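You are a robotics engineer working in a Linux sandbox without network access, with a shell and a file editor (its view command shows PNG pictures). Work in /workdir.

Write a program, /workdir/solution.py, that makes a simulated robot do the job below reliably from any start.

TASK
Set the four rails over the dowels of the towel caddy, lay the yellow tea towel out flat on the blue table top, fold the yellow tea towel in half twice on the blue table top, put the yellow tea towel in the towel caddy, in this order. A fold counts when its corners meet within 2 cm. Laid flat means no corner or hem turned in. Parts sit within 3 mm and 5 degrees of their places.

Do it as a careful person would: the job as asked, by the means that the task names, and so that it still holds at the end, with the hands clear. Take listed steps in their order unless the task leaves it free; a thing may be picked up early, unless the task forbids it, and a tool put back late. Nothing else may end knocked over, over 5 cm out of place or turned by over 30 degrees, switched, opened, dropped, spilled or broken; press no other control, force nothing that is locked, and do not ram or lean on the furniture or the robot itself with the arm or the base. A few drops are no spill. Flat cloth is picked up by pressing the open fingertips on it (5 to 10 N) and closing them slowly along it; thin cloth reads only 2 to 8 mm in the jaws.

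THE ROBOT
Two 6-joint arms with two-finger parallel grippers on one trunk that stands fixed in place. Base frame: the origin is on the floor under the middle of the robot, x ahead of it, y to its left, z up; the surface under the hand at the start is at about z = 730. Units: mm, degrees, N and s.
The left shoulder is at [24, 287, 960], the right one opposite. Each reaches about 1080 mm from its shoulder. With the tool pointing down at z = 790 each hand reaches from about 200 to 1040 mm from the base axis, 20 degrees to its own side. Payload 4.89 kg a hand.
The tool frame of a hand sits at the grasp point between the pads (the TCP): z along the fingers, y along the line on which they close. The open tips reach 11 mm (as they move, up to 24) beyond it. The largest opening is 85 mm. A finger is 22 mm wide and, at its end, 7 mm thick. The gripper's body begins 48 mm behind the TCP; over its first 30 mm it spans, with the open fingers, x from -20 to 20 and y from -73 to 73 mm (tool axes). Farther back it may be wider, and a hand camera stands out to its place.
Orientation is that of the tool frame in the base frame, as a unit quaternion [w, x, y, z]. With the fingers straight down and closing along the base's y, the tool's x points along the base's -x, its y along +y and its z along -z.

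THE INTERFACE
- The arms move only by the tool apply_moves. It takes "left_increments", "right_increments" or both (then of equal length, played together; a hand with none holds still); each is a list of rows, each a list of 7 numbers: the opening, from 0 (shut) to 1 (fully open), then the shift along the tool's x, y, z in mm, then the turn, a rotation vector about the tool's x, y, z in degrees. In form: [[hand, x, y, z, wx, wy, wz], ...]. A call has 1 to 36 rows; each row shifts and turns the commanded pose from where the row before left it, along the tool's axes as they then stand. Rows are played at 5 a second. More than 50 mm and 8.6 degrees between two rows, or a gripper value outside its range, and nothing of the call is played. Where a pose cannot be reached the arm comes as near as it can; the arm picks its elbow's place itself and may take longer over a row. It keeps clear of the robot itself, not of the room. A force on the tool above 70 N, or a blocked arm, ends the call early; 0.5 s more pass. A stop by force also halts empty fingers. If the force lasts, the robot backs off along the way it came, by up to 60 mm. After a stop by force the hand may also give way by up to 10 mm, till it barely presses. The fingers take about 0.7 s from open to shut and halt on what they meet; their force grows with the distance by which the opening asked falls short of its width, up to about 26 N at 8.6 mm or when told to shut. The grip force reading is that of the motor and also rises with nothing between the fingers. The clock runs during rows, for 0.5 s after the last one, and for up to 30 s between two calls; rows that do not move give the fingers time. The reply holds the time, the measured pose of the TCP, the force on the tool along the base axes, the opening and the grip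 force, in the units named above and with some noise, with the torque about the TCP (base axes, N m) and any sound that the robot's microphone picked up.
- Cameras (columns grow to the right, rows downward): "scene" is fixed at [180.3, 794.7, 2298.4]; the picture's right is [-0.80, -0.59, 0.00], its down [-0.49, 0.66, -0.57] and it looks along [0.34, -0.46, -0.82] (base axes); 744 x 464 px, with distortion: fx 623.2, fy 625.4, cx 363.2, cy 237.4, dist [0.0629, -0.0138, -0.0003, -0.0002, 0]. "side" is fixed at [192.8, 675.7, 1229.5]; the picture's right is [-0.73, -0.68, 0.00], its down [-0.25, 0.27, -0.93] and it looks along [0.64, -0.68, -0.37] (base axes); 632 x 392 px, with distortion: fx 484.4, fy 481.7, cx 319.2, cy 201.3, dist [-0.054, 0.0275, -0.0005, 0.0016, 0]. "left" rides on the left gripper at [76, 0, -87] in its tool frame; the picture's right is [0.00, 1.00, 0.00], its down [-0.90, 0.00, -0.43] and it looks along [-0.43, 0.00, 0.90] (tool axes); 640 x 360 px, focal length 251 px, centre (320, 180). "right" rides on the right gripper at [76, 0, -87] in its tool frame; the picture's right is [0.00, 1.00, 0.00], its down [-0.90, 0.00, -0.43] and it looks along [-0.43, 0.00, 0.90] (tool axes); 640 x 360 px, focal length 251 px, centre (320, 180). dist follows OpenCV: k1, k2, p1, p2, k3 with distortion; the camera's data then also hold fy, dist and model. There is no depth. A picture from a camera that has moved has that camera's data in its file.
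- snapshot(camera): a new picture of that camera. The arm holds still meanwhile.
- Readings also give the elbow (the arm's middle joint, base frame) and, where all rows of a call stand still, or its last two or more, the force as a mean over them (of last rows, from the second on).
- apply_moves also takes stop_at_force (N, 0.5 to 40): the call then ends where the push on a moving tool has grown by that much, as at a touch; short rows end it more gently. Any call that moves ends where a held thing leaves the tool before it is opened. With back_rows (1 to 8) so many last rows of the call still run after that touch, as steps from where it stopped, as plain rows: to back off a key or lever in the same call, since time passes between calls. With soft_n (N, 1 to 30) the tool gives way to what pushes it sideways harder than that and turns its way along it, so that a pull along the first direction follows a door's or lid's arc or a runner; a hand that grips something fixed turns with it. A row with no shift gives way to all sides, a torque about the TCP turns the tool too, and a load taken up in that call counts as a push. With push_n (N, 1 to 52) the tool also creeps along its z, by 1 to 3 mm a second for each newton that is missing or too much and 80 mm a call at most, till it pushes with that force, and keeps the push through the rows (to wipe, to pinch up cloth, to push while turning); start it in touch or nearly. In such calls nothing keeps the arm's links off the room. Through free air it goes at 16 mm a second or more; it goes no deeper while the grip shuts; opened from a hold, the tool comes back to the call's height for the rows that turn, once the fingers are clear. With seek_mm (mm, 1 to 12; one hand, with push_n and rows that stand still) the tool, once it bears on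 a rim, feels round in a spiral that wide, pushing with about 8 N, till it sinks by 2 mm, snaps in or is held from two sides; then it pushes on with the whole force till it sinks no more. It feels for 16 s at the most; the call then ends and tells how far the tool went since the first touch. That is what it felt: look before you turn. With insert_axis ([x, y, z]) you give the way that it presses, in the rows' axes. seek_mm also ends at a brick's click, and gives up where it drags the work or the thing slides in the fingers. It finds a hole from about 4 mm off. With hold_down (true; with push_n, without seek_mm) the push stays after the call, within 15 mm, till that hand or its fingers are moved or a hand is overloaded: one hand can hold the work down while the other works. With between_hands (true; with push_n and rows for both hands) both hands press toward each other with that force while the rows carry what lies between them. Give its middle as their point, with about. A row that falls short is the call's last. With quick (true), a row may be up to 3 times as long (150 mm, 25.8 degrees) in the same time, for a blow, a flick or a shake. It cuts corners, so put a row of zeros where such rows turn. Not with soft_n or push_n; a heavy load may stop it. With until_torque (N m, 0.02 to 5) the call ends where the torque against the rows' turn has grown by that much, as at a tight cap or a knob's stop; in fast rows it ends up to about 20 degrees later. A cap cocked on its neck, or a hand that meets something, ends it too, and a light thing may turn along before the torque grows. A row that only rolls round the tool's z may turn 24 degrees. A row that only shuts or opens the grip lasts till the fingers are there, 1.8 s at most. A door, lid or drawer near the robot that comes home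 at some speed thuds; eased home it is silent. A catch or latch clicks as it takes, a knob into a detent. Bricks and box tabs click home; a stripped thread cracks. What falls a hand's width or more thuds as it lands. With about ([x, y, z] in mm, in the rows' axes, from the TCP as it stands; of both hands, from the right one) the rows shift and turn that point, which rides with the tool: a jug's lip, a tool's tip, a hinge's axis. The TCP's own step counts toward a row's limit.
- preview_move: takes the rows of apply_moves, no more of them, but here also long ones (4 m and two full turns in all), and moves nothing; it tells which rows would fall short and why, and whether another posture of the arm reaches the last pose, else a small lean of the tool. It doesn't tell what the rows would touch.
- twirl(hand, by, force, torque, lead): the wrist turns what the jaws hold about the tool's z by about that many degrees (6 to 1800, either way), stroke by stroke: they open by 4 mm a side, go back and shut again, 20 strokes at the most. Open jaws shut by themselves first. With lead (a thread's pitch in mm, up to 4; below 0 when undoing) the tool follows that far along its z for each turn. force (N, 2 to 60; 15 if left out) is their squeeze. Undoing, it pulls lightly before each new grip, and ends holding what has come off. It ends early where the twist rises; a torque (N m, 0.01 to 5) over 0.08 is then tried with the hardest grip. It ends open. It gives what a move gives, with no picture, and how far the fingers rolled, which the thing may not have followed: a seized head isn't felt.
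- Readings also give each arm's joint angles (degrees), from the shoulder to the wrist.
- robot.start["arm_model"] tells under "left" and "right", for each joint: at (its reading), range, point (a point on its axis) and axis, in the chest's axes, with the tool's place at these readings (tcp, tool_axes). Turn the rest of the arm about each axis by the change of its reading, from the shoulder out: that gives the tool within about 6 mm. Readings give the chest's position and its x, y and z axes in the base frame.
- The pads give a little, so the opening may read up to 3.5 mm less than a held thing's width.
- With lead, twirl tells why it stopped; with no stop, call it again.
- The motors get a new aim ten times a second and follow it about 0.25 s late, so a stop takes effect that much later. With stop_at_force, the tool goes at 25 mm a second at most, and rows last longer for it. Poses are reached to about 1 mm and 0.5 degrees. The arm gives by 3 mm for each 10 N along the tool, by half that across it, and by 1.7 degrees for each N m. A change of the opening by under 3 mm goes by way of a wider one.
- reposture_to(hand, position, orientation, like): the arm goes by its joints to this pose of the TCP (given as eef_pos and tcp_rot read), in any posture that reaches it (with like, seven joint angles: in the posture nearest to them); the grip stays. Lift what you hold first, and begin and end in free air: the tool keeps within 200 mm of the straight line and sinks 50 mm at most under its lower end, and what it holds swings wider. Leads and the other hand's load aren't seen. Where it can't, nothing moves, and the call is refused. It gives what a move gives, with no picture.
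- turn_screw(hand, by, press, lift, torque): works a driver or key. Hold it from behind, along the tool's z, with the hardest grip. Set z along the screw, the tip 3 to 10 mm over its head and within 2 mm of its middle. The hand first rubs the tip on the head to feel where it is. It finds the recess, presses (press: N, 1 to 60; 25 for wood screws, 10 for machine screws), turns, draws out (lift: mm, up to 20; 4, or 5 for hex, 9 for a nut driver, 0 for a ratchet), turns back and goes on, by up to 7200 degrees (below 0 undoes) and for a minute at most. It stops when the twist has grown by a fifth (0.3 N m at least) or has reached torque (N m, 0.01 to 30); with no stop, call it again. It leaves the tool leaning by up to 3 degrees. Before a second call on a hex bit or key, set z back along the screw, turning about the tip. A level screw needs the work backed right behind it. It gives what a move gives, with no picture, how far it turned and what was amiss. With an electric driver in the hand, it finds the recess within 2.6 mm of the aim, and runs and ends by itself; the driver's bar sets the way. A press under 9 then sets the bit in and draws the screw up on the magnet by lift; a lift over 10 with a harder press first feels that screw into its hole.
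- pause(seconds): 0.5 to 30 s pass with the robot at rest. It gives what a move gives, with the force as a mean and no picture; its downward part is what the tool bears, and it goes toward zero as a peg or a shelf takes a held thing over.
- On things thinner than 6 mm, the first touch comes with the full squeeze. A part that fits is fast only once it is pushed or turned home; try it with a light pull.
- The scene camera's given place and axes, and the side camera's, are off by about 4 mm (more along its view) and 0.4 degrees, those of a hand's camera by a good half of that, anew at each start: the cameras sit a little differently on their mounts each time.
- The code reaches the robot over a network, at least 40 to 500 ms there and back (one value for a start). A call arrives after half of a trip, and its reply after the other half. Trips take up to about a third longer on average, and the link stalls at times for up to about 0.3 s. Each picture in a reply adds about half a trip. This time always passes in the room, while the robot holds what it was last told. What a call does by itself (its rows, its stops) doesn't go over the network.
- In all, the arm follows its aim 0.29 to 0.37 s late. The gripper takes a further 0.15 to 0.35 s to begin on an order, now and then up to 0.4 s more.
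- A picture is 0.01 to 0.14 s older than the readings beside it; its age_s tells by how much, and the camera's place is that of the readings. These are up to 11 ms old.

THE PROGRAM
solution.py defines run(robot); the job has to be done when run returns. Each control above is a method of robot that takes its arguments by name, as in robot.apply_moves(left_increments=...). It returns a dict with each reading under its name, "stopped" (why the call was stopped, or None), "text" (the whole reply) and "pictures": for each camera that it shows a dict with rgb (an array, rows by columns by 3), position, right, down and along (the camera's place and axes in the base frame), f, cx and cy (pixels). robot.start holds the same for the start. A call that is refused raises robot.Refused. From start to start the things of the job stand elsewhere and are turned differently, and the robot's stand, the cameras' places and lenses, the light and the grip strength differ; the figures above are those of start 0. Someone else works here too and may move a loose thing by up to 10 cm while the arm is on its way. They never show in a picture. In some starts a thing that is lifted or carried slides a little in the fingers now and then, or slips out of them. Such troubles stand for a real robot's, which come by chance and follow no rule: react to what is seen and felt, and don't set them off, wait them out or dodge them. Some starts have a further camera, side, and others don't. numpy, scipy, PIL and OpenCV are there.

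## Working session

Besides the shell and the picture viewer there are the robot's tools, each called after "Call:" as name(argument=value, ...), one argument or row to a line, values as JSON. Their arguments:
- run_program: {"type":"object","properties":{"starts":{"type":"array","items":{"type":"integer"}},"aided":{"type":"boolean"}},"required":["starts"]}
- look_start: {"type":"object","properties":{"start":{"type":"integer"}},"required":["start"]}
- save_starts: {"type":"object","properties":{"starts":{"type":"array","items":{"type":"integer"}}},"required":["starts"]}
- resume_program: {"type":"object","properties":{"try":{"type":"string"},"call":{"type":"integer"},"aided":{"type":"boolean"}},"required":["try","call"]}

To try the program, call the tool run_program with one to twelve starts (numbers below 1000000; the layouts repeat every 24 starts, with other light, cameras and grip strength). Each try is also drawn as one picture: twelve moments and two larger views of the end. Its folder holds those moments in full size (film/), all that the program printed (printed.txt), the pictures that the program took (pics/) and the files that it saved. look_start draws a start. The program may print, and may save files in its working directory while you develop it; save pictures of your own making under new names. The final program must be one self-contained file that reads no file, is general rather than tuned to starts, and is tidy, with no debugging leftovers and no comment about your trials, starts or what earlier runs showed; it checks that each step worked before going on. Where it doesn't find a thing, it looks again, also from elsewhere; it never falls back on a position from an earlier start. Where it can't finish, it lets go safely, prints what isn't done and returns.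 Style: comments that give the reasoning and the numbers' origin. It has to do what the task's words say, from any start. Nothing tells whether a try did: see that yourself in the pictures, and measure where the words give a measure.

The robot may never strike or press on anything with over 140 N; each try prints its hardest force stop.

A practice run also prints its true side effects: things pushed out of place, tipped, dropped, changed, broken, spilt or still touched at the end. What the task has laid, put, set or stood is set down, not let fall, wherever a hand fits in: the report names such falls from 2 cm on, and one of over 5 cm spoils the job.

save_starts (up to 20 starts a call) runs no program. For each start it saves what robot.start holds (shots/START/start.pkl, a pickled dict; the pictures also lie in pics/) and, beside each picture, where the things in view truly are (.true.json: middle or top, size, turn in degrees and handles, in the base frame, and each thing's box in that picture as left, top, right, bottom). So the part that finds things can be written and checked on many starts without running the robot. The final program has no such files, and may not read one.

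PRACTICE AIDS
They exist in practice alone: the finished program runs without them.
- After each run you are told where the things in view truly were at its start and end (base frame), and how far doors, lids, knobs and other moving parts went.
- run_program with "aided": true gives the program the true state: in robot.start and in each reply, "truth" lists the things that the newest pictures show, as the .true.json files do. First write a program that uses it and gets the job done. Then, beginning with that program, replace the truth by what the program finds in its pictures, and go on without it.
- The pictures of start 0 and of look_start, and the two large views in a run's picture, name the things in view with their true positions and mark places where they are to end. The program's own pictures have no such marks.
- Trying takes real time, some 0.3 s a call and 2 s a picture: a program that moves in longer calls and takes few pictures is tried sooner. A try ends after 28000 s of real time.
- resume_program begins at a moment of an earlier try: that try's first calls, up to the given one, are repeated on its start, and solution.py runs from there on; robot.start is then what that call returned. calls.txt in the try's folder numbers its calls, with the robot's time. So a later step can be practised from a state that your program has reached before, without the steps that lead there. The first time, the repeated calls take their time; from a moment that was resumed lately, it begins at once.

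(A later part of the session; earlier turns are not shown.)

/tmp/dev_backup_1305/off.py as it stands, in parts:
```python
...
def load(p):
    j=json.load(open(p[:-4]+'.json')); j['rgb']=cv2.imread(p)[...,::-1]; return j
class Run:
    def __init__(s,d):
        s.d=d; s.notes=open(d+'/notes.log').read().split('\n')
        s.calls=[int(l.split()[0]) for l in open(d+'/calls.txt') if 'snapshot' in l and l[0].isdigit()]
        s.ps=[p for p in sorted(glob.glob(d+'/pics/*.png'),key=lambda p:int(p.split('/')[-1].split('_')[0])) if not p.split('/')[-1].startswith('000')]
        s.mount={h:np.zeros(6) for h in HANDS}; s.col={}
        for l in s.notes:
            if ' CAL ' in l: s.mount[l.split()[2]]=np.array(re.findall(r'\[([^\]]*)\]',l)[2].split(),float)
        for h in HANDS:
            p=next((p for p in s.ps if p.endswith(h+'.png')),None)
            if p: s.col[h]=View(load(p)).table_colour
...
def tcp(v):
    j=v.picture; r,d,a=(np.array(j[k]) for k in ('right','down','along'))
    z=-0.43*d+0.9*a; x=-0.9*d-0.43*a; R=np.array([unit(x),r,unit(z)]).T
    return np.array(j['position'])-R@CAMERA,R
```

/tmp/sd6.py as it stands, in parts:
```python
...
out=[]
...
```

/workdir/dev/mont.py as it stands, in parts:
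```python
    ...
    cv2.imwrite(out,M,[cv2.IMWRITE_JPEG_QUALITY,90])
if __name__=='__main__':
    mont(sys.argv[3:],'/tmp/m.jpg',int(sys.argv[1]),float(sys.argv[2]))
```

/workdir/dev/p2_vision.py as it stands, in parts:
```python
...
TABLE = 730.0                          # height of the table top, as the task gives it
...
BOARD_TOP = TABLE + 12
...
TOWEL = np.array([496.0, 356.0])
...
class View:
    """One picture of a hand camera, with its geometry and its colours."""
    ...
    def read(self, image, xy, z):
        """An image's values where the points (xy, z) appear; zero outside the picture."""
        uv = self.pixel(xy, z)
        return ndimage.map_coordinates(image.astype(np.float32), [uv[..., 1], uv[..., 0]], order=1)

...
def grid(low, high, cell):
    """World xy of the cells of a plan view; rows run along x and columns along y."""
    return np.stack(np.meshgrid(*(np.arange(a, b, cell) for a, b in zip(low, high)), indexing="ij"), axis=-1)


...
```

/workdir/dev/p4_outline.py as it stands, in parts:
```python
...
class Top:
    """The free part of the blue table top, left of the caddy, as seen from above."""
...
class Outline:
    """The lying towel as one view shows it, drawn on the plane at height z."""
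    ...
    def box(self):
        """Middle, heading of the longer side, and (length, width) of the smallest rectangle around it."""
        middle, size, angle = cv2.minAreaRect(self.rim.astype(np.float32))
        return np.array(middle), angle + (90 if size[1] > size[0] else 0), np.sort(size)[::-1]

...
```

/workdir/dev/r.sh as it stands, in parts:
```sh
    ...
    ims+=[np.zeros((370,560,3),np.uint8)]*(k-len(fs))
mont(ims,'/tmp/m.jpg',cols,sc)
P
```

Call:
run_program(
  starts=[120,121,122,123,124,125,126,127,128,129,130,131],
)

```text
start 120: the program ran to its end; ended at 858 s after 413 calls; force stops 0; side effects: none; picture: runs/066_start120/film.png
truly, at the start (base frame, mm): caddy rail middle [716.0, -274.0, 750.0], turned -1.0 degrees; caddy rail middle [779.0, -323.0, 750.0], turned -6.0 degrees; caddy rail middle [769.0, -376.0, 750.0], turned -2.0 degrees; caddy rail middle [830.0, -499.0, 750.0], turned -11.0 degrees; yellow tea towel middle [859.0, 268.0, 754.0], its own corners [[905.0, 351.0, 733.0], [953.0, 242.0, 733.0], [889.0, 236.0, 793.0], [831.0, 342.0, 754.0]], 21% lying open; blue table top top [860.0, 10.0, 730.0], turned -90.0 degrees; towel caddy top [785.0, -125.0, 742.0], turned -90.0 degrees; towel caddy middle [785.0, -125.0, 743.0], turned -90.0 degrees; caddy leaflet middle [1049.0, -197.0, 870.0], turned -89.0 degrees
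truly, at the end (base frame, mm): caddy rail middle [932.0, -124.0, 762.0], turned 90.0 degrees; caddy rail middle [632.0, -125.0, 762.0], turned 90.0 degrees; caddy rail middle [782.0, -9.0, 762.0], turned 1.0 degrees; caddy rail middle [782.0, -241.0, 762.0], turned 0.0 degrees; yellow tea towel middle [772.0, -128.0, 746.0], its own corners [[889.0, -207.0, 748.0], [895.0, -211.0, 743.0], [891.0, -210.0, 747.0], [892.0, -205.0, 747.0]], 26% lying open; blue table top top [860.0, 10.0, 730.0], turned -90.0 degrees; towel caddy top [782.0, -125.0, 742.0], turned -90.0 degrees
Looking at the rails anew: the rail has left the fingers
Spreading anew: stopped in row 10 (right hand): the held thing left the tool; the commanded pose is now the measured one
The rails are set, and the towel lies folded in the caddy.

start 121: the program ran to its end; ended at 1556 s after 760 calls; force stops 0; side effects: none; picture: runs/066_start121/film.png
truly, at the start (base frame, mm): caddy rail middle [797.0, -193.0, 750.0], turned 0.0 degrees; caddy rail middle [757.0, -230.0, 750.0], turned -2.0 degrees; caddy rail middle [775.0, -413.0, 750.0], turned -39.0 degrees; caddy rail middle [794.0, -295.0, 750.0], turned -1.0 degrees; yellow tea towel middle [823.0, 409.0, 753.0], its own corners [[873.0, 494.0, 731.0], [917.0, 377.0, 732.0], [849.0, 350.0, 805.0], [769.0, 504.0, 731.0]], 23% lying open; blue table top top [860.0, 110.0, 730.0], turned -90.0 degrees; towel caddy top [785.0, -25.0, 742.0], turned -90.0 degrees; towel caddy middle [785.0, -25.0, 743.0], turned -90.0 degrees
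truly, at the end (base frame, mm): caddy rail middle [935.0, -22.0, 762.0], turned 89.0 degrees; caddy rail middle [635.0, -16.0, 762.0], turned 89.0 degrees; caddy rail middle [781.0, -135.0, 762.0], turned -1.0 degrees; caddy rail middle [788.0, 97.0, 762.0], turned -1.0 degrees; yellow tea towel middle [781.0, -24.0, 745.0], its own corners [[893.0, -106.0, 750.0], [898.0, -114.0, 743.0], [901.0, -113.0, 744.0], [893.0, -107.0, 748.0]], 26% lying open; blue table top top [860.0, 110.0, 730.0], turned -90.0 degrees; towel caddy top [784.0, -19.0, 742.0], turned -91.0 degrees; tea towel middle [350.0, -768.0, 915.0], its own corners [[191.0, -643.0, 913.0], [193.0, -648.0, 915.0], [199.0, -647.0, 916.0], [204.0, -648.0, 918.0]], 26% lying open
Folding anew: the towel's corners do not meet
Spreading anew: two opposite corners were not found
Spreading anew: two opposite corners were not found
Spreading anew: the towel is not in the fingers
Spreading anew: the fingers did not get all of the near side
The rails are set, and the towel lies folded in the caddy.

start 122: the program ran to its end; ended at 637 s after 333 calls; force stops 0; side effects: none; picture: runs/066_start122/film.png
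truly, at the start (base frame, mm): caddy rail middle [828.0, -200.0, 750.0], turned -1.0 degrees; caddy rail middle [716.0, -438.0, 750.0], turned 167.0 degrees; caddy rail middle [762.0, -257.0, 750.0], turned -10.0 degrees; caddy rail middle [782.0, -336.0, 750.0], turned 168.0 degrees; yellow tea towel middle [746.0, 408.0, 753.0], its own corners [[792.0, 498.0, 731.0], [849.0, 373.0, 732.0], [791.0, 370.0, 792.0], [696.0, 488.0, 734.0]], 22% lying open; blue table top top [860.0, 110.0, 730.0], turned -90.0 degrees; towel caddy top [785.0, -25.0, 742.0], turned -90.0 degrees; towel caddy middle [785.0, -25.0, 743.0], turned -90.0 degrees
truly, at the end (base frame, mm): caddy rail middle [936.0, -25.0, 762.0], turned 90.0 degrees; caddy rail middle [786.0, -141.0, 762.0], turned -180.0 degrees; caddy rail middle [635.0, -25.0, 762.0], turned 90.0 degrees; caddy rail middle [785.0, 91.0, 762.0], turned -180.0 degrees; yellow tea towel middle [784.0, -29.0, 746.0], its own corners [[907.0, -107.0, 744.0], [896.0, -107.0, 746.0], [899.0, -106.0, 753.0], [906.0, -113.0, 743.0]], 26% lying open; blue table top top [860.0, 110.0, 730.0], turned -90.0 degrees; towel caddy top [786.0, -25.0, 742.0], turned -90.0 degrees; tea towel middle [350.0, -768.0, 915.0], its own corners [[191.0, -643.0, 913.0], [193.0, -648.0, 915.0], [199.0, -647.0, 916.0], [204.0, -648.0, 918.0]], 26% lying open
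The rails are set, and the towel lies folded in the caddy.

start 123: the program ran to its end; ended at 839 s after 392 calls; force stops 0; side effects: none; picture: runs/066_start123/film.png
truly, at the start (base frame, mm): caddy rail middle [764.0, -191.0, 750.0], turned 4.0 degrees; caddy rail middle [722.0, -240.0, 750.0], turned 4.0 degrees; caddy rail middle [755.0, -308.0, 750.0], turned 2.0 degrees; caddy rail middle [826.0, -392.0, 750.0], turned 24.0 degrees; yellow tea towel middle [740.0, 403.0, 752.0], its own corners [[803.0, 478.0, 731.0], [820.0, 350.0, 732.0], [771.0, 357.0, 791.0], [727.0, 498.0, 736.0]], 21% lying open; blue table top top [860.0, 110.0, 730.0], turned -90.0 degrees; towel caddy top [785.0, -25.0, 742.0], turned -90.0 degrees; towel caddy middle [785.0, -25.0, 743.0], turned -90.0 degrees; caddy leaflet middle [1044.0, -80.0, 870.0], turned -90.0 degrees
truly, at the end (base frame, mm): caddy rail middle [935.0, -28.0, 762.0], turned 90.0 degrees; caddy rail middle [635.0, -27.0, 762.0], turned 90.0 degrees; caddy rail middle [785.0, 89.0, 762.0], turned 0.0 degrees; caddy rail middle [784.0, -144.0, 762.0], turned 0.0 degrees; yellow tea towel middle [783.0, -29.0, 745.0], its own corners [[901.0, -113.0, 747.0], [902.0, -114.0, 745.0], [903.0, -112.0, 743.0], [898.0, -112.0, 749.0]], 26% lying open; blue table top top [860.0, 110.0, 730.0], turned -90.0 degrees; towel caddy top [785.0, -28.0, 742.0], turned -90.0 degrees; tea towel middle [350.0, -768.0, 915.0], its own corners [[191.0, -643.0, 913.0], [193.0, -648.0, 915.0], [199.0, -647.0, 916.0], [204.0, -648.0, 918.0]], 26% lying open
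Spreading anew: the other end of the long hem does not lie open
Spreading anew: stopped in row 2 (left hand): the held thing left the tool; the commanded pose is now the measured one
The rails are set, and the towel lies folded in the caddy.

start 124: the program ran to its end; ended at 1358 s after 600 calls; force stops 0; side effects: none; picture: runs/066_start124/film.png
truly, at the start (base frame, mm): caddy rail middle [730.0, -300.0, 750.0], turned -1.0 degrees; caddy rail middle [717.0, -343.0, 750.0], turned -2.0 degrees; caddy rail middle [775.0, -382.0, 750.0], turned 0.0 degrees; caddy rail middle [799.0, -451.0, 750.0], turned 9.0 degrees; yellow tea towel middle [811.0, 307.0, 754.0], its own corners [[888.0, 382.0, 731.0], [885.0, 245.0, 731.0], [824.0, 245.0, 803.0], [783.0, 405.0, 731.0]], 22% lying open; blue table top top [860.0, 10.0, 730.0], turned -90.0 degrees; towel caddy top [785.0, -125.0, 742.0], turned -90.0 degrees; towel caddy middle [785.0, -125.0, 743.0], turned -90.0 degrees
truly, at the end (base frame, mm): caddy rail middle [937.0, -126.0, 762.0], turned 90.0 degrees; caddy rail middle [636.0, -127.0, 762.0], turned 90.0 degrees; caddy rail middle [785.0, -12.0, 762.0], turned 0.0 degrees; caddy rail middle [786.0, -243.0, 762.0], turned 0.0 degrees; yellow tea towel middle [779.0, -131.0, 746.0], its own corners [[892.0, -213.0, 749.0], [895.0, -223.0, 743.0], [894.0, -218.0, 745.0], [895.0, -215.0, 746.0]], 26% lying open; blue table top top [860.0, 10.0, 730.0], turned -90.0 degrees; towel caddy top [786.0, -127.0, 742.0], turned -90.0 degrees
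Looking at the rails anew: stopped in row 14 (right hand): the held thing left the tool; the commanded pose is now the measured one
Looking at the rails anew: stopped in row 1 (right hand): the held thing left the tool; the commanded pose is now the measured one
Looking at the rails anew: stopped in row 3 (right hand): the held thing left the tool; the commanded pose is now the measured one
Spreading anew: the pinch took no cloth
The rails are set, and the towel lies folded in the caddy.

start 125: the program ran to its end; ended at 922 s after 415 calls; force stops 0; side effects: none; picture: runs/066_start125/film.png
truly, at the start (base frame, mm): caddy rail middle [771.0, -194.0, 750.0], turned -3.0 degrees; caddy rail middle [822.0, -276.0, 750.0], turned -8.0 degrees; caddy rail middle [709.0, -325.0, 750.0], turned -179.0 degrees; caddy rail middle [843.0, -412.0, 750.0], turned 25.0 degrees; yellow tea towel middle [841.0, 341.0, 753.0], its own corners [[927.0, 387.0, 731.0], [903.0, 262.0, 731.0], [837.0, 311.0, 803.0], [865.0, 443.0, 742.0]], 22% lying open; blue table top top [860.0, 110.0, 730.0], turned -90.0 degrees; towel caddy top [785.0, -25.0, 742.0], turned -90.0 degrees; towel caddy middle [785.0, -25.0, 743.0], turned -90.0 degrees
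truly, at the end (base frame, mm): caddy rail middle [936.0, -7.0, 762.0], turned 92.0 degrees; caddy rail middle [636.0, -18.0, 762.0], turned 92.0 degrees; caddy rail middle [781.0, 102.0, 762.0], turned -178.0 degrees; caddy rail middle [790.0, -129.0, 762.0], turned 2.0 degrees; yellow tea towel middle [787.0, -18.0, 746.0], its own corners [[916.0, -97.0, 744.0], [891.0, -99.0, 747.0], [893.0, -101.0, 749.0], [915.0, -98.0, 743.0]], 26% lying open; blue table top top [860.0, 110.0, 730.0], turned -90.0 degrees; towel caddy top [786.0, -13.0, 742.0], turned -88.0 degrees; tea towel middle [350.0, -768.0, 915.0], its own corners [[191.0, -643.0, 913.0], [193.0, -648.0, 915.0], [199.0, -647.0, 916.0], [204.0, -648.0, 918.0]], 26% lying open
Looking at the rails anew: the rail is not seen in its place
The rails are set, and the towel lies folded in the caddy.

start 126: the program ran to its end; ended at 632 s after 314 calls; force stops 0; side effects: none; picture: runs/066_start126/film.png
truly, at the start (base frame, mm): caddy rail middle [724.0, -284.0, 750.0], turned 1.0 degrees; caddy rail middle [775.0, -337.0, 750.0], turned -6.0 degrees; caddy rail middle [831.0, -519.0, 750.0], turned -16.0 degrees; caddy rail middle [728.0, -422.0, 750.0], turned -179.0 degrees; yellow tea towel middle [826.0, 244.0, 753.0], its own corners [[912.0, 294.0, 731.0], [894.0, 168.0, 732.0], [830.0, 199.0, 795.0], [841.0, 345.0, 747.0]], 22% lying open; blue table top top [860.0, 10.0, 730.0], turned -90.0 degrees; towel caddy top [785.0, -125.0, 742.0], turned -90.0 degrees; towel caddy middle [785.0, -125.0, 743.0], turned -90.0 degrees
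truly, at the end (base frame, mm): caddy rail middle [935.0, -125.0, 762.0], turned 90.0 degrees; caddy rail middle [634.0, -124.0, 762.0], turned 90.0 degrees; caddy rail middle [784.0, -241.0, 762.0], turned 0.0 degrees; caddy rail middle [784.0, -9.0, 762.0], turned 180.0 degrees; yellow tea towel middle [786.0, -137.0, 746.0], its own corners [[907.0, -214.0, 748.0], [908.0, -211.0, 747.0], [906.0, -212.0, 745.0], [912.0, -216.0, 750.0]], 26% lying open; blue table top top [860.0, 10.0, 730.0], turned -90.0 degrees; towel caddy top [784.0, -125.0, 742.0], turned -90.0 degrees
The rails are set, and the towel lies folded in the caddy.

start 127: the program ran to its end; ended at 780 s after 392 calls; force stops 0; side effects: none; picture: runs/066_start127/film.png
truly, at the start (base frame, mm): caddy rail middle [750.0, -297.0, 750.0], turned 0.0 degrees; caddy rail middle [737.0, -444.0, 750.0], turned -11.0 degrees; caddy rail middle [799.0, -368.0, 750.0], turned -1.0 degrees; caddy rail middle [776.0, -545.0, 750.0], turned 159.0 degrees; yellow tea towel middle [736.0, 252.0, 754.0], its own corners [[816.0, 306.0, 731.0], [786.0, 169.0, 734.0], [709.0, 203.0, 818.0], [745.0, 370.0, 737.0]], 21% lying open; blue table top top [860.0, 10.0, 730.0], turned -90.0 degrees; towel caddy top [785.0, -125.0, 742.0], turned -90.0 degrees; towel caddy middle [785.0, -125.0, 743.0], turned -90.0 degrees; caddy leaflet middle [1044.0, -202.0, 870.0], turned -89.0 degrees
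truly, at the end (base frame, mm): caddy rail middle [936.0, -126.0, 762.0], turned 90.0 degrees; caddy rail middle [785.0, -10.0, 762.0], turned 0.0 degrees; caddy rail middle [635.0, -127.0, 762.0], turned 90.0 degrees; caddy rail middle [786.0, -242.0, 762.0], turned -179.0 degrees; yellow tea towel middle [782.0, -131.0, 746.0], its own corners [[903.0, -213.0, 743.0], [900.0, -209.0, 752.0], [903.0, -208.0, 751.0], [901.0, -212.0, 747.0]], 25% lying open; blue table top top [860.0, 10.0, 730.0], turned -90.0 degrees; towel caddy top [785.0, -126.0, 742.0], turned -90.0 degrees
Looking at the rails anew: stopped in row 15 (right hand): the held thing left the tool; the commanded pose is now the measured one
The rails are set, and the towel lies folded in the caddy.

start 128: the program ran to its end; ended at 739 s after 344 calls; force stops 0; side effects: none; picture: runs/066_start128/film.png
truly, at the start (base frame, mm): caddy rail middle [827.0, -186.0, 750.0], turned 1.0 degrees; caddy rail middle [795.0, -247.0, 750.0], turned -4.0 degrees; caddy rail middle [730.0, -318.0, 750.0], turned 1.0 degrees; caddy rail middle [789.0, -458.0, 750.0], turned -15.0 degrees; yellow tea towel middle [732.0, 377.0, 753.0], its own corners [[800.0, 449.0, 731.0], [814.0, 323.0, 732.0], [761.0, 324.0, 798.0], [709.0, 472.0, 732.0]], 21% lying open; blue table top top [860.0, 110.0, 730.0], turned -90.0 degrees; towel caddy top [785.0, -25.0, 742.0], turned -90.0 degrees; towel caddy middle [785.0, -25.0, 743.0], turned -90.0 degrees
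truly, at the end (base frame, mm): caddy rail middle [937.0, -25.0, 762.0], turned 90.0 degrees; caddy rail middle [637.0, -26.0, 762.0], turned 90.0 degrees; caddy rail middle [787.0, 90.0, 762.0], turned 0.0 degrees; caddy rail middle [786.0, -142.0, 762.0], turned 0.0 degrees; yellow tea towel middle [794.0, -27.0, 745.0], its own corners [[918.0, -105.0, 743.0], [908.0, -109.0, 747.0], [911.0, -110.0, 746.0], [916.0, -111.0, 743.0]], 27% lying open; blue table top top [860.0, 110.0, 730.0], turned -90.0 degrees; towel caddy top [786.0, -26.0, 742.0], turned -90.0 degrees; tea towel middle [350.0, -768.0, 915.0], its own corners [[191.0, -643.0, 913.0], [193.0, -648.0, 915.0], [199.0, -647.0, 916.0], [204.0, -648.0, 918.0]], 26% lying open
Looking at the rails anew: stopped in row 19 (right hand): the held thing left the tool; the commanded pose is now the measured one
The rails are set, and the towel lies folded in the caddy.

start 129: the program ran to its end; ended at 906 s after 457 calls; force stops 0; side effects: none; picture: runs/066_start129/film.png
truly, at the start (base frame, mm): caddy rail middle [724.0, -273.0, 750.0], turned 0.0 degrees; caddy rail middle [777.0, -321.0, 750.0], turned -1.0 degrees; caddy rail middle [722.0, -541.0, 750.0], turned 4.0 degrees; caddy rail middle [719.0, -453.0, 750.0], turned -3.0 degrees; yellow tea towel middle [803.0, 351.0, 754.0], its own corners [[843.0, 431.0, 760.0], [879.0, 282.0, 731.0], [827.0, 300.0, 798.0], [780.0, 453.0, 731.0]], 21% lying open; blue table top top [860.0, 10.0, 730.0], turned -90.0 degrees; towel caddy top [785.0, -125.0, 742.0], turned -90.0 degrees; tea towel middle [350.0, -868.0, 915.0], its own corners [[191.0, -743.0, 913.0], [193.0, -748.0, 915.0], [199.0, -747.0, 916.0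], [204.0, -748.0, 918.0]], 26% lying open; top left unit drawer middle [270.0, -956.0, 776.0], slid to 0.0 (shut 0.0, open 600.0)
truly, at the end (base frame, mm): caddy rail middle [935.0, -126.0, 762.0], turned 90.0 degrees; caddy rail middle [636.0, -126.0, 762.0], turned 90.0 degrees; caddy rail middle [784.0, -242.0, 762.0], turned 0.0 degrees; caddy rail middle [786.0, -10.0, 762.0], turned 0.0 degrees; yellow tea towel middle [778.0, -127.0, 746.0], its own corners [[886.0, -219.0, 745.0], [884.0, -218.0, 746.0], [888.0, -216.0, 748.0], [898.0, -222.0, 743.0]], 26% lying open; blue table top top [860.0, 10.0, 730.0], turned -90.0 degrees; towel caddy top [785.0, -126.0, 742.0], turned -90.0 degrees
truly, parts that move: top left unit drawer slides from 0 (shut) to 600 (open) mm: 0 at the start, 0 to 0 on the way, 0 at the end
Looking at the rails anew: stopped in row 17 (right hand): the held thing left the tool; the commanded pose is now the measured one
Looking at the rails anew: stopped in row 1 (right hand): the held thing left the tool; the commanded pose is now the measured one
Looking at the rails anew: stopped in row 8 (right hand): the held thing left the tool; the commanded pose is now the measured one
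Gripping anew: the fingers did not get all of the near side
The rails are set, and the towel lies folded in the caddy.

start 130: the program ran to its end; ended at 2061 s after 917 calls; force stops 0; side effects: none; picture: runs/066_start130/film.png
truly, at the start (base frame, mm): caddy rail middle [774.0, -433.0, 750.0], turned -36.0 degrees; caddy rail middle [796.0, -192.0, 750.0], turned 180.0 degrees; caddy rail middle [806.0, -250.0, 750.0], turned 6.0 degrees; caddy rail middle [872.0, -322.0, 750.0], turned 3.0 degrees; yellow tea towel middle [848.0, 404.0, 754.0], its own corners [[930.0, 455.0, 731.0], [913.0, 323.0, 734.0], [864.0, 378.0, 782.0], [854.0, 518.0, 731.0]], 22% lying open; blue table top top [860.0, 110.0, 730.0], turned -90.0 degrees; towel caddy top [785.0, -25.0, 742.0], turned -90.0 degrees; towel caddy middle [785.0, -25.0, 743.0], turned -90.0 degrees; caddy leaflet middle [1046.0, -81.0, 870.0], turned -90.0 degrees
truly, at the end (base frame, mm): caddy rail middle [786.0, -141.0, 762.0], turned 0.0 degrees; caddy rail middle [935.0, -25.0, 762.0], turned -90.0 degrees; caddy rail middle [635.0, -26.0, 762.0], turned 90.0 degrees; caddy rail middle [785.0, 91.0, 762.0], turned 0.0 degrees; yellow tea towel middle [785.0, -36.0, 746.0], its own corners [[910.0, -104.0, 751.0], [911.0, -106.0, 745.0], [912.0, -109.0, 743.0], [913.0, -101.0, 753.0]], 26% lying open; blue table top top [860.0, 110.0, 730.0], turned -90.0 degrees; towel caddy top [785.0, -26.0, 742.0], turned -90.0 degrees; tea towel middle [350.0, -768.0, 915.0], its own corners [[191.0, -643.0, 913.0], [193.0, -648.0, 915.0], [199.0, -647.0, 916.0], [204.0, -648.0, 918.0]], 26% lying open
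Folding anew: left hand out of reach, approached as far as the arm can: row 1 (row 1: the arm would meet the other arm; short by 5.0 mm and 0.0 degrees)
Spreading anew: two opposite corners were not found
Spreading anew: the fingers did not get all of the near side
The rails are set, and the towel lies folded in the caddy.

start 131: the program ran to its end; ended at 854 s after 342 calls; force stops 0; side effects: none; picture: runs/066_start131/film.png
truly, at the start (base frame, mm): caddy rail middle [722.0, -422.0, 750.0], turned -7.0 degrees; caddy rail middle [873.0, -634.0, 750.0], turned 171.0 degrees; caddy rail middle [803.0, -486.0, 750.0], turned -1.0 degrees; caddy rail middle [881.0, -564.0, 750.0], turned 8.0 degrees; yellow tea towel middle [815.0, 98.0, 753.0], its own corners [[890.0, 169.0, 731.0], [897.0, 36.0, 732.0], [846.0, 59.0, 768.0], [785.0, 202.0, 731.0]], 25% lying open; blue table top top [860.0, -90.0, 730.0], turned -90.0 degrees; towel caddy top [785.0, -225.0, 742.0], turned -90.0 degrees; towel caddy middle [785.0, -225.0, 743.0], turned -90.0 degrees
truly, at the end (base frame, mm): caddy rail middle [933.0, -227.0, 762.0], turned 90.0 degrees; caddy rail middle [784.0, -342.0, 762.0], turned 180.0 degrees; caddy rail middle [633.0, -225.0, 762.0], turned 90.0 degrees; caddy rail middle [784.0, -110.0, 762.0], turned 0.0 degrees; yellow tea towel middle [794.0, -219.0, 746.0], its own corners [[906.0, -309.0, 748.0], [905.0, -314.0, 743.0], [905.0, -311.0, 745.0], [905.0, -309.0, 746.0]], 26% lying open; blue table top top [860.0, -90.0, 730.0], turned -90.0 degrees; towel caddy top [784.0, -226.0, 742.0], turned -90.0 degrees; towel caddy middle [784.0, -226.0, 743.0], turned -90.0 degrees
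The rails are set, and the towel lies folded in the caddy.
```

```bash
cd /workdir; ls runs/066_start125; cat > /tmp/un.py <<'EOF'
exec(open('/workdir/dev/off.py').read())
import pickle
def pics(d): return [p for p in sorted(glob.glob(d+'/pics/*.png'),key=lambda p:int(p.split('/')[-1].split('_')[0])) if not p.split('/')[-1].startswith('000')]
def surveys(d):
    ps=pics(d); left=[p for p in ps if p.endswith('left.png')]
    col=View(load(left[0])).table_colour
    j=json.load(open(left[0][:-4]+'.json')); cy=j['position'][1]
    top=None; out=[]
    for p in left:
        j=json.load(open(p[:-4]+'.json'))
        if j['position'][2]<1310: continue
        v=View(load(p),np.zeros(6),col)
        if top is None:
            right=j['position'][1]-320; top=Top(v,np.array([785,right+320]),right); continue
        try: o=Outline(v,top)
        except Trouble: continue
        out.append((p,v,o))
    return out
def plan(v,o,size=(440,560),cell=1.6,z=TABLE+3):
    m=o.box()[0]; g=grid(m-np.array(size)/2,m+np.array(size)/2,cell)
    return np.stack([v.read(v.rgb[...,k],g,z) for k in (2,1,0)],-1).astype(np.uint8)[::-1,::-1].copy()
if __name__=='__main__':
    ims=[]
    for d in sorted(glob.glob('/workdir/runs/%s_*'%sys.argv[1])):
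        S=surveys(d); k=max(i for i,(p,v,o) in enumerate(S) if o.area>0.9*TOWEL.prod())
        print(d[-3:],[(p.split('/')[-1][:3],*o.box()[2].round().astype(int).tolist()) for p,v,o in S[k:]])
        im=plan(*S[k][1:]); cv2.putText(im,d[-3:],(5,18),0,0.6,(0,0,255),2); ims.append(im)
    H=min(i.shape[0] for i in ims); W=min(i.shape[1] for i in ims); ims=[i[:H,:W] for i in ims]
    while len(ims)%4: ims.append(0*ims[0])
    cv2.imwrite('/tmp/m.jpg',np.vstack([np.hstack(ims[i:i+4]) for i in range(0,len(ims),4)]))
EOF
python3 /tmp/un.py 066
```

```text
calls.txt
film
film.png
pics
printed.txt
solution.py
120 [('361', 495, 361), ('382', 499, 182), ('391', 495, 183), ('413', 248, 187), ('426', 252, 188), ('430', 253, 189)]
121 [('720', 498, 364), ('740', 504, 185), ('749', 498, 183), ('771', 254, 187), ('783', 254, 190), ('787', 250, 189)]
122 [('274', 503, 368), ('296', 509, 185), ('305', 504, 186), ('328', 254, 186), ('341', 254, 192), ('345', 254, 191)]
123 [('339', 498, 357), ('360', 502, 182), ('370', 494, 183), ('392', 251, 185), ('405', 254, 186), ('409', 252, 185)]
124 [('560', 496, 361), ('580', 500, 184), ('589', 500, 186), ('611', 250, 189), ('623', 253, 191), ('627', 253, 191)]
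125 [('362', 501, 363), ('383', 505, 182), ('393', 503, 185), ('415', 253, 186), ('428', 257, 194), ('432', 255, 191)]
126 [('255', 503, 363), ('276', 503, 184), ('286', 499, 185), ('309', 252, 185), ('322', 255, 188), ('326', 256, 186)]
127 [('342', 504, 364), ('362', 508, 186), ('372', 503, 186), ('394', 255, 189), ('407', 255, 192), ('411', 255, 189)]
128 [('288', 502, 362), ('308', 506, 184), ('318', 504, 185), ('341', 261, 188), ('354', 259, 189), ('358', 256, 192)]
129 [('381', 496, 361), ('402', 503, 184), ('411', 499, 185), ('433', 238, 186), ('446', 248, 189), ('450', 249, 187), ('477', 255, 190)]Traceback (most recent call last):
  File "/tmp/un.py", line 25, in <module>
    S=surveys(d); k=max(i for i,(p,v,o) in enumerate(S) if o.area>0.9*TOWEL.prod())
  File "/tmp/un.py", line 14, in surveys
    right=j['position'][1]-320; top=Top(v,np.array([785,right+320]),right); continue
                                    ~~~^^^^^^^^^^^^^^^^^^^^^^^^^^^^^^^^^^^
  File "<string>", line 38, in __init__
Trouble: the table's edge is not to be seen
```

View /tmp/m.jpg

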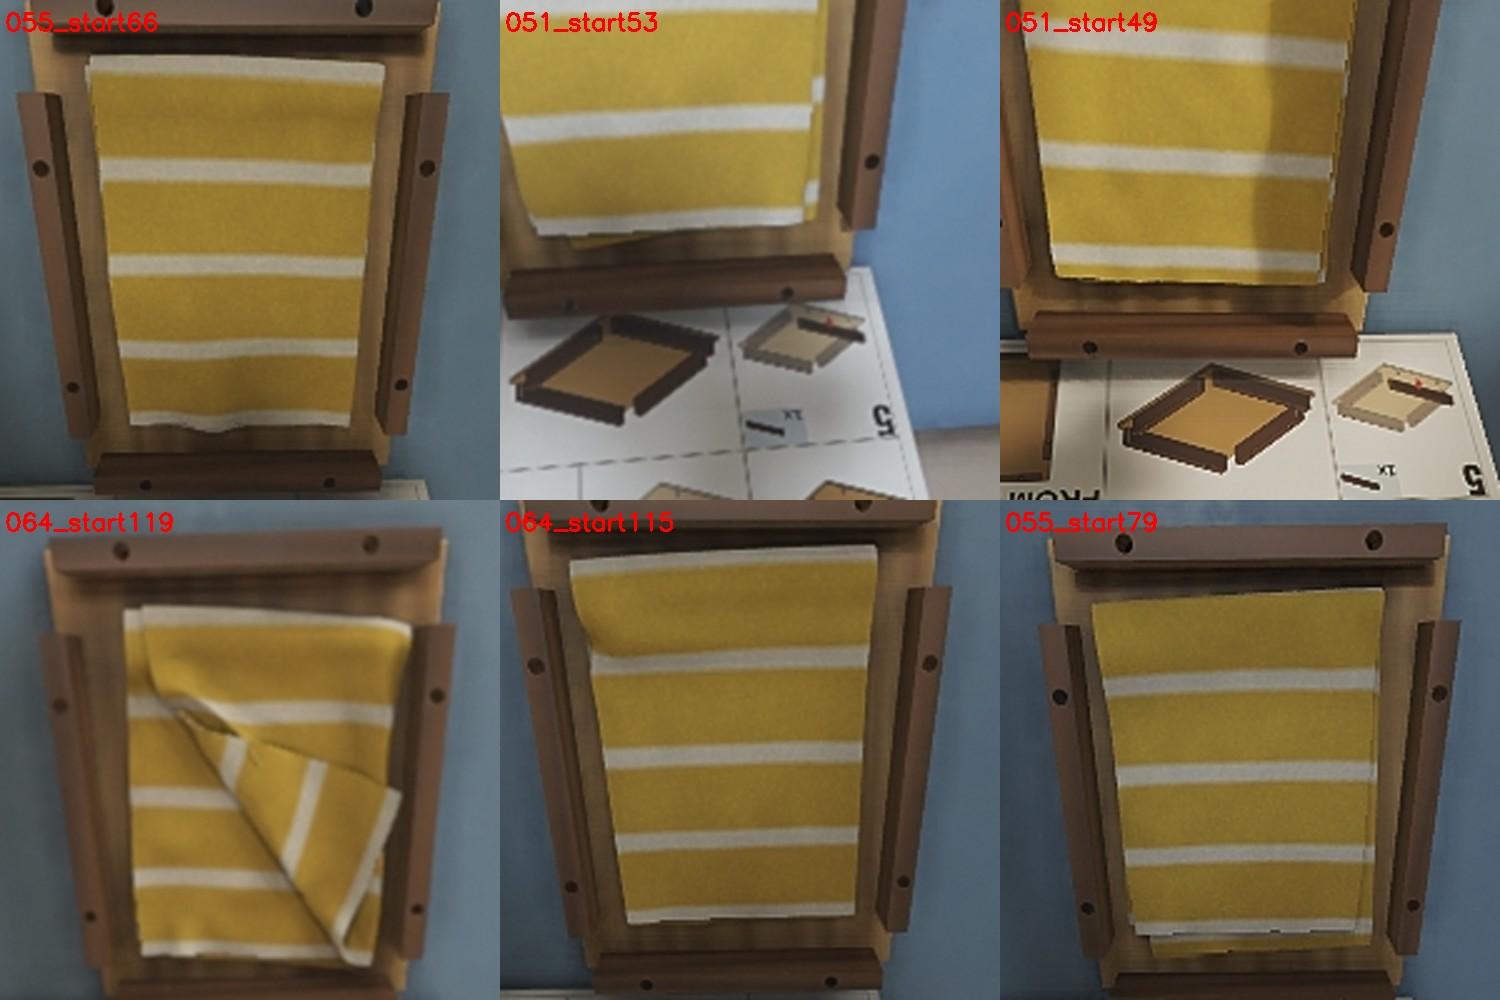

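```bash
cd /workdir; python3 - <<'EOF'
s=open('/tmp/un.py').read()
s=s.replace("""            right=j['position'][1]-320; top=Top(v,np.array([785,right+320]),right); continue
""","""            right=j['position'][1]-320
            with contextlib.suppress(Trouble): top=Top(v,np.array([785,right+320]),right)
            continue
""")
open('/tmp/un.py','w').write(s)
EOF
python3 /tmp/un.py 066 | tail -2
```

```text
130 [('881', 501, 363), ('900', 504, 186), ('910', 501, 185), ('931', 251, 186), ('943', 252, 191), ('945', 251, 192), ('950', 252, 189)]
131 [('287', 499, 365), ('307', 503, 184), ('317', 500, 185), ('339', 251, 188), ('352', 252, 189), ('356', 252, 189)]
```

View /tmp/m.jpg

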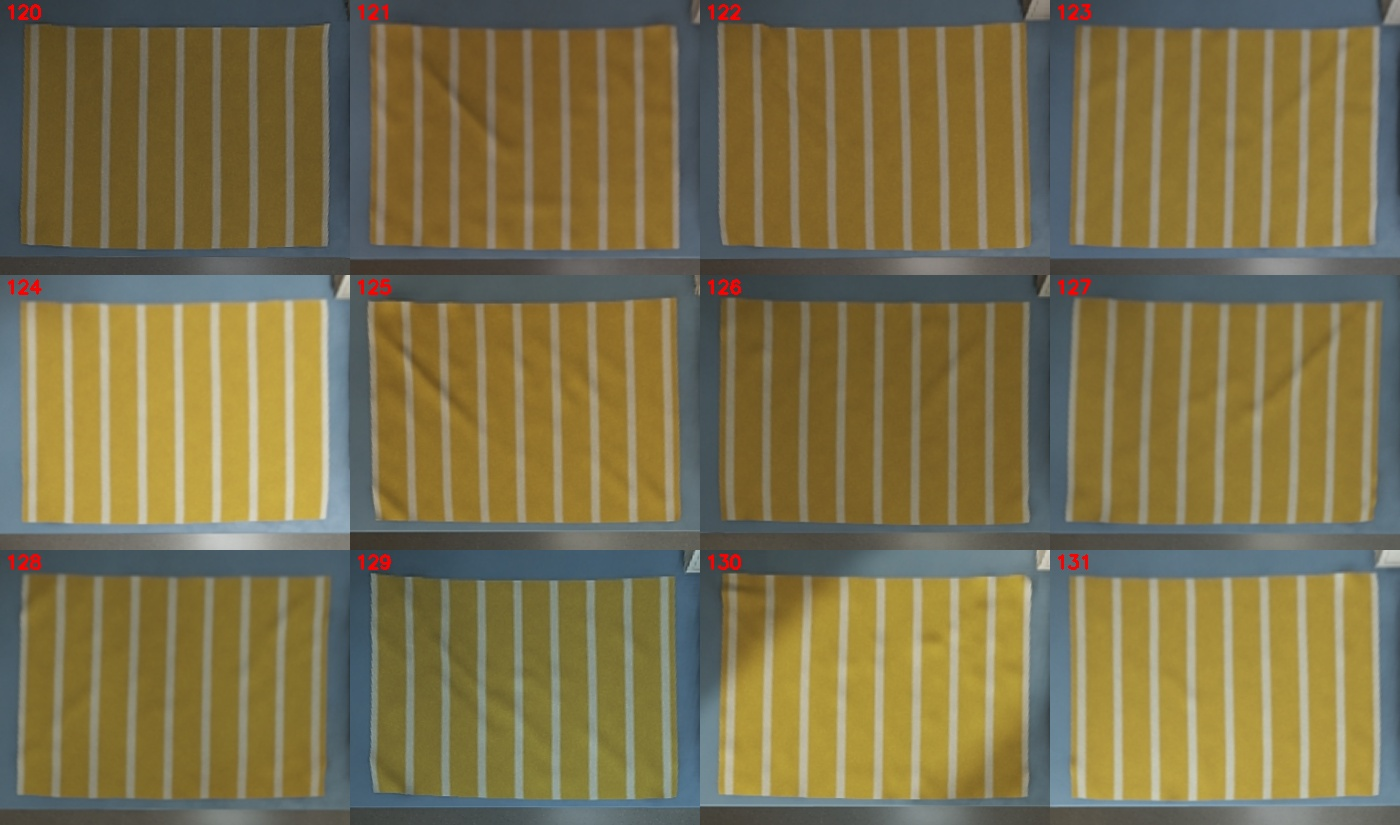

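```bash
cd /workdir; cat > /tmp/un2.py <<'EOF'
src=open('/tmp/un.py').read().split("if __name__")[0]; exec(src)
ims=[]
for d in sorted(glob.glob('/workdir/runs/%s_*'%sys.argv[1])):
    S=surveys(d); k=max(i for i,(p,v,o) in enumerate(S) if o.area>0.9*TOWEL.prod())
    P=[s for s in S[k:] if s[2].area<0.35*TOWEL.prod()]
    for s in (P[0],P[-1]):
        im=plan(*s[1:],size=(290,220),cell=1.0); cv2.putText(im,d[-3:],(5,18),0,0.6,(0,0,255),2); ims.append(im[:290,:220])
while len(ims)%8: ims.append(0*ims[0])
cv2.imwrite('/tmp/m.jpg',np.vstack([np.hstack(ims[i:i+8]) for i in range(0,len(ims),8)]))
EOF
python3 /tmp/un2.py 066; ls runs/066_start125/pics | tail -34 | grep png | tr '\n' ' '
```

```text
362_left.png 383_left.png 393_left.png 399_left.png 405_left.png 407_left.png 415_left.png 423_right.png 428_left.png 432_left.png 438_left.png 452_right.png 454_right.png 456_right.png 458_right.png 460_right.png 462_right.png 
```

View /tmp/m.jpg

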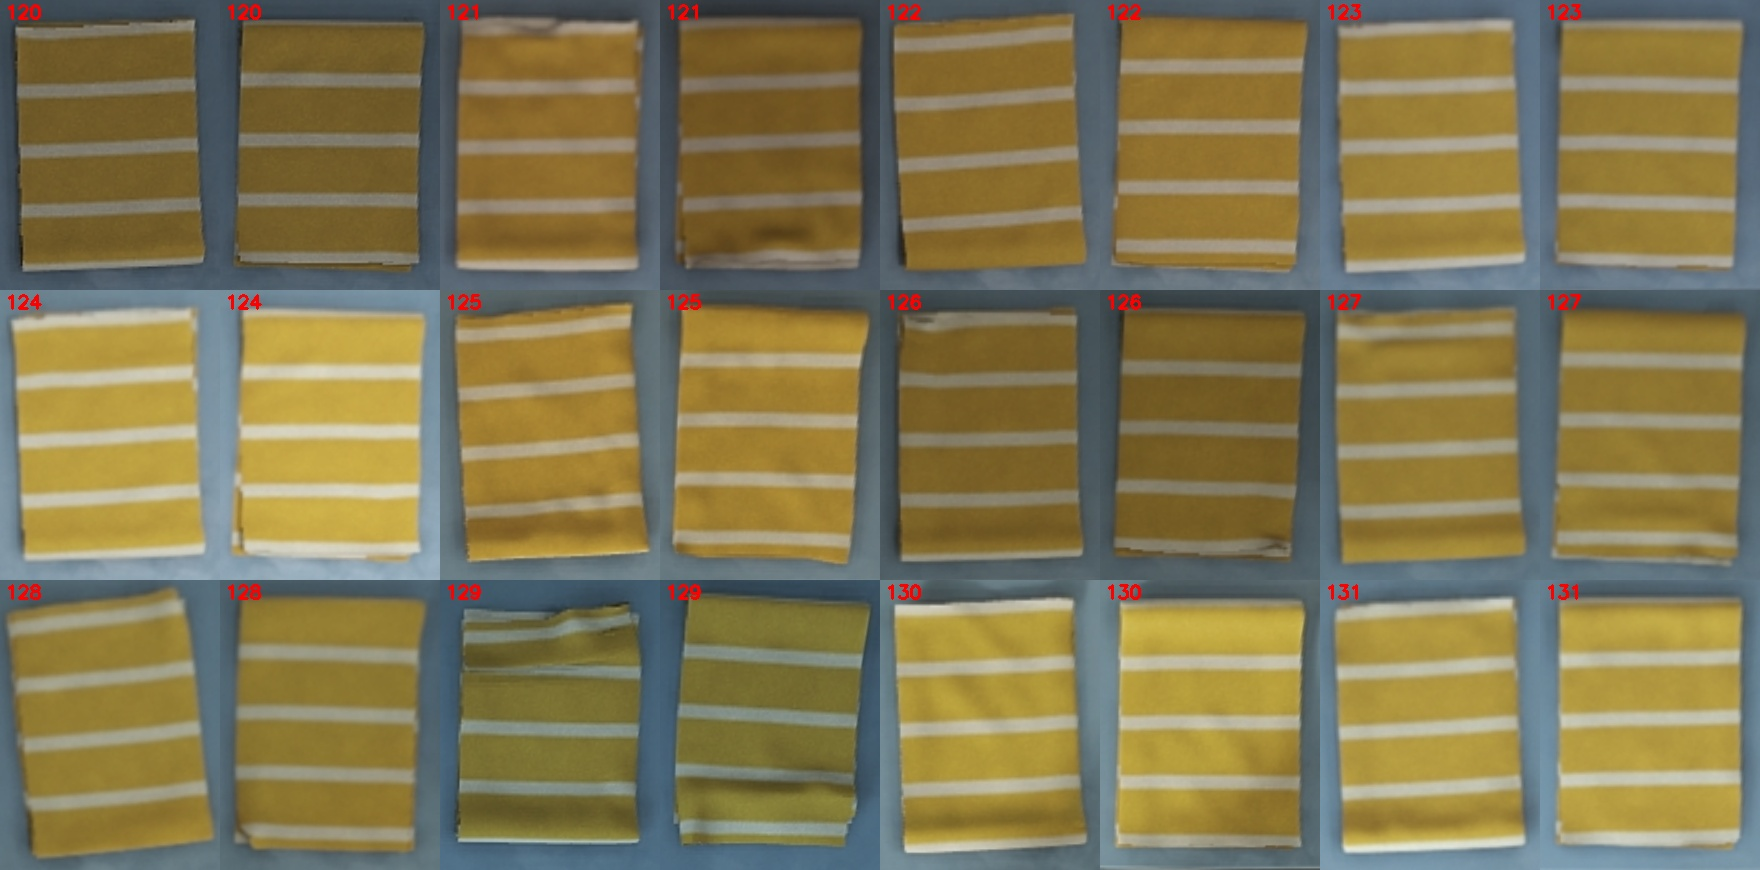

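```bash
cd /workdir; cat > /tmp/un3.py <<'EOF'
src=open('/tmp/un.py').read().split("if __name__")[0]; exec(src)
ims=[]
for d in sorted(glob.glob('/workdir/runs/%s_*'%sys.argv[1])):
    ps=pics(d); k=max(i for i,p in enumerate(ps) if p.endswith('left.png'))
    v=View(load(ps[k+1])); c=v.position[:2]+[470*np.tan(np.radians(11.3)),0]
    g=grid(c-[170,130],c+[170,130],0.9)
    im=np.stack([v.read(v.rgb[...,k],g,BOARD_TOP+6) for k in (2,1,0)],-1).astype(np.uint8)[::-1,::-1].copy()[:377,:288]
    cv2.putText(im,d[-3:],(5,18),0,0.6,(0,0,255),2); ims.append(im)
while len(ims)%6: ims.append(0*ims[0])
cv2.imwrite('/tmp/m.jpg',np.vstack([np.hstack(ims[i:i+6]) for i in range(0,len(ims),6)]))
EOF
python3 /tmp/un3.py 066; cat /tmp/st5.py | head -40
```

```text
import sys,glob,re,json,numpy as np
np.set_printoptions(suppress=True,linewidth=220)
for d in sorted(sum([glob.glob('runs/%s_*'%a) for a in sys.argv[1:]],[])):
    L=open(d+'/notes.log').read().split('\n')
    for i,l in enumerate(L):
        if 'STEP second_fold' not in l: continue
        S=L[i:i+14]
        def TR(tag,S=S): return [np.array(json.loads(re.search(r'\[\[.*\]\]',x)[0]),float) for x in S if ' TRUE '+tag+' [[' in x]
        try: B=TR('',L[i-1:i])[0]; E=TR('edge')[0]; A=TR('arc2'); F=TR('')[0]; tz=re.search(r'TRUE  \S+ \S+ (\S+)',' '.join(S))[1]
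        except Exception: continue
        if any('TROUBLE' in x for x in S[:10]): continue
        up=np.where(E[:,0]<700)[0]
        # the strip's lower layer: lower at both ends on average
        t,s=sorted(up,key=lambda k:B[k,2]+B[k^1,2]+E[k,2]+E[k^1,2])
        if abs(F[t]-F[s])[1]>40: continue
        ov=lambda k: np.hypot(585-E[k,0],max(732-E[k,2],0))
        print(d[5:],'strip dx',B[s,0]-B[t,0],'edge',(E[t]-[585,0,730])[[0,2]],(E[s]-[585,0,730])[[0,2]],'dy',E[t,1]-E[s,1],'bite',A[0][t,2]-993+24,A[0][s,2]-993+24,'| result top-second',F[t]-F[s],'far bottom-third',F[t^1,0]-F[s^1,0],'topz',tz)
```

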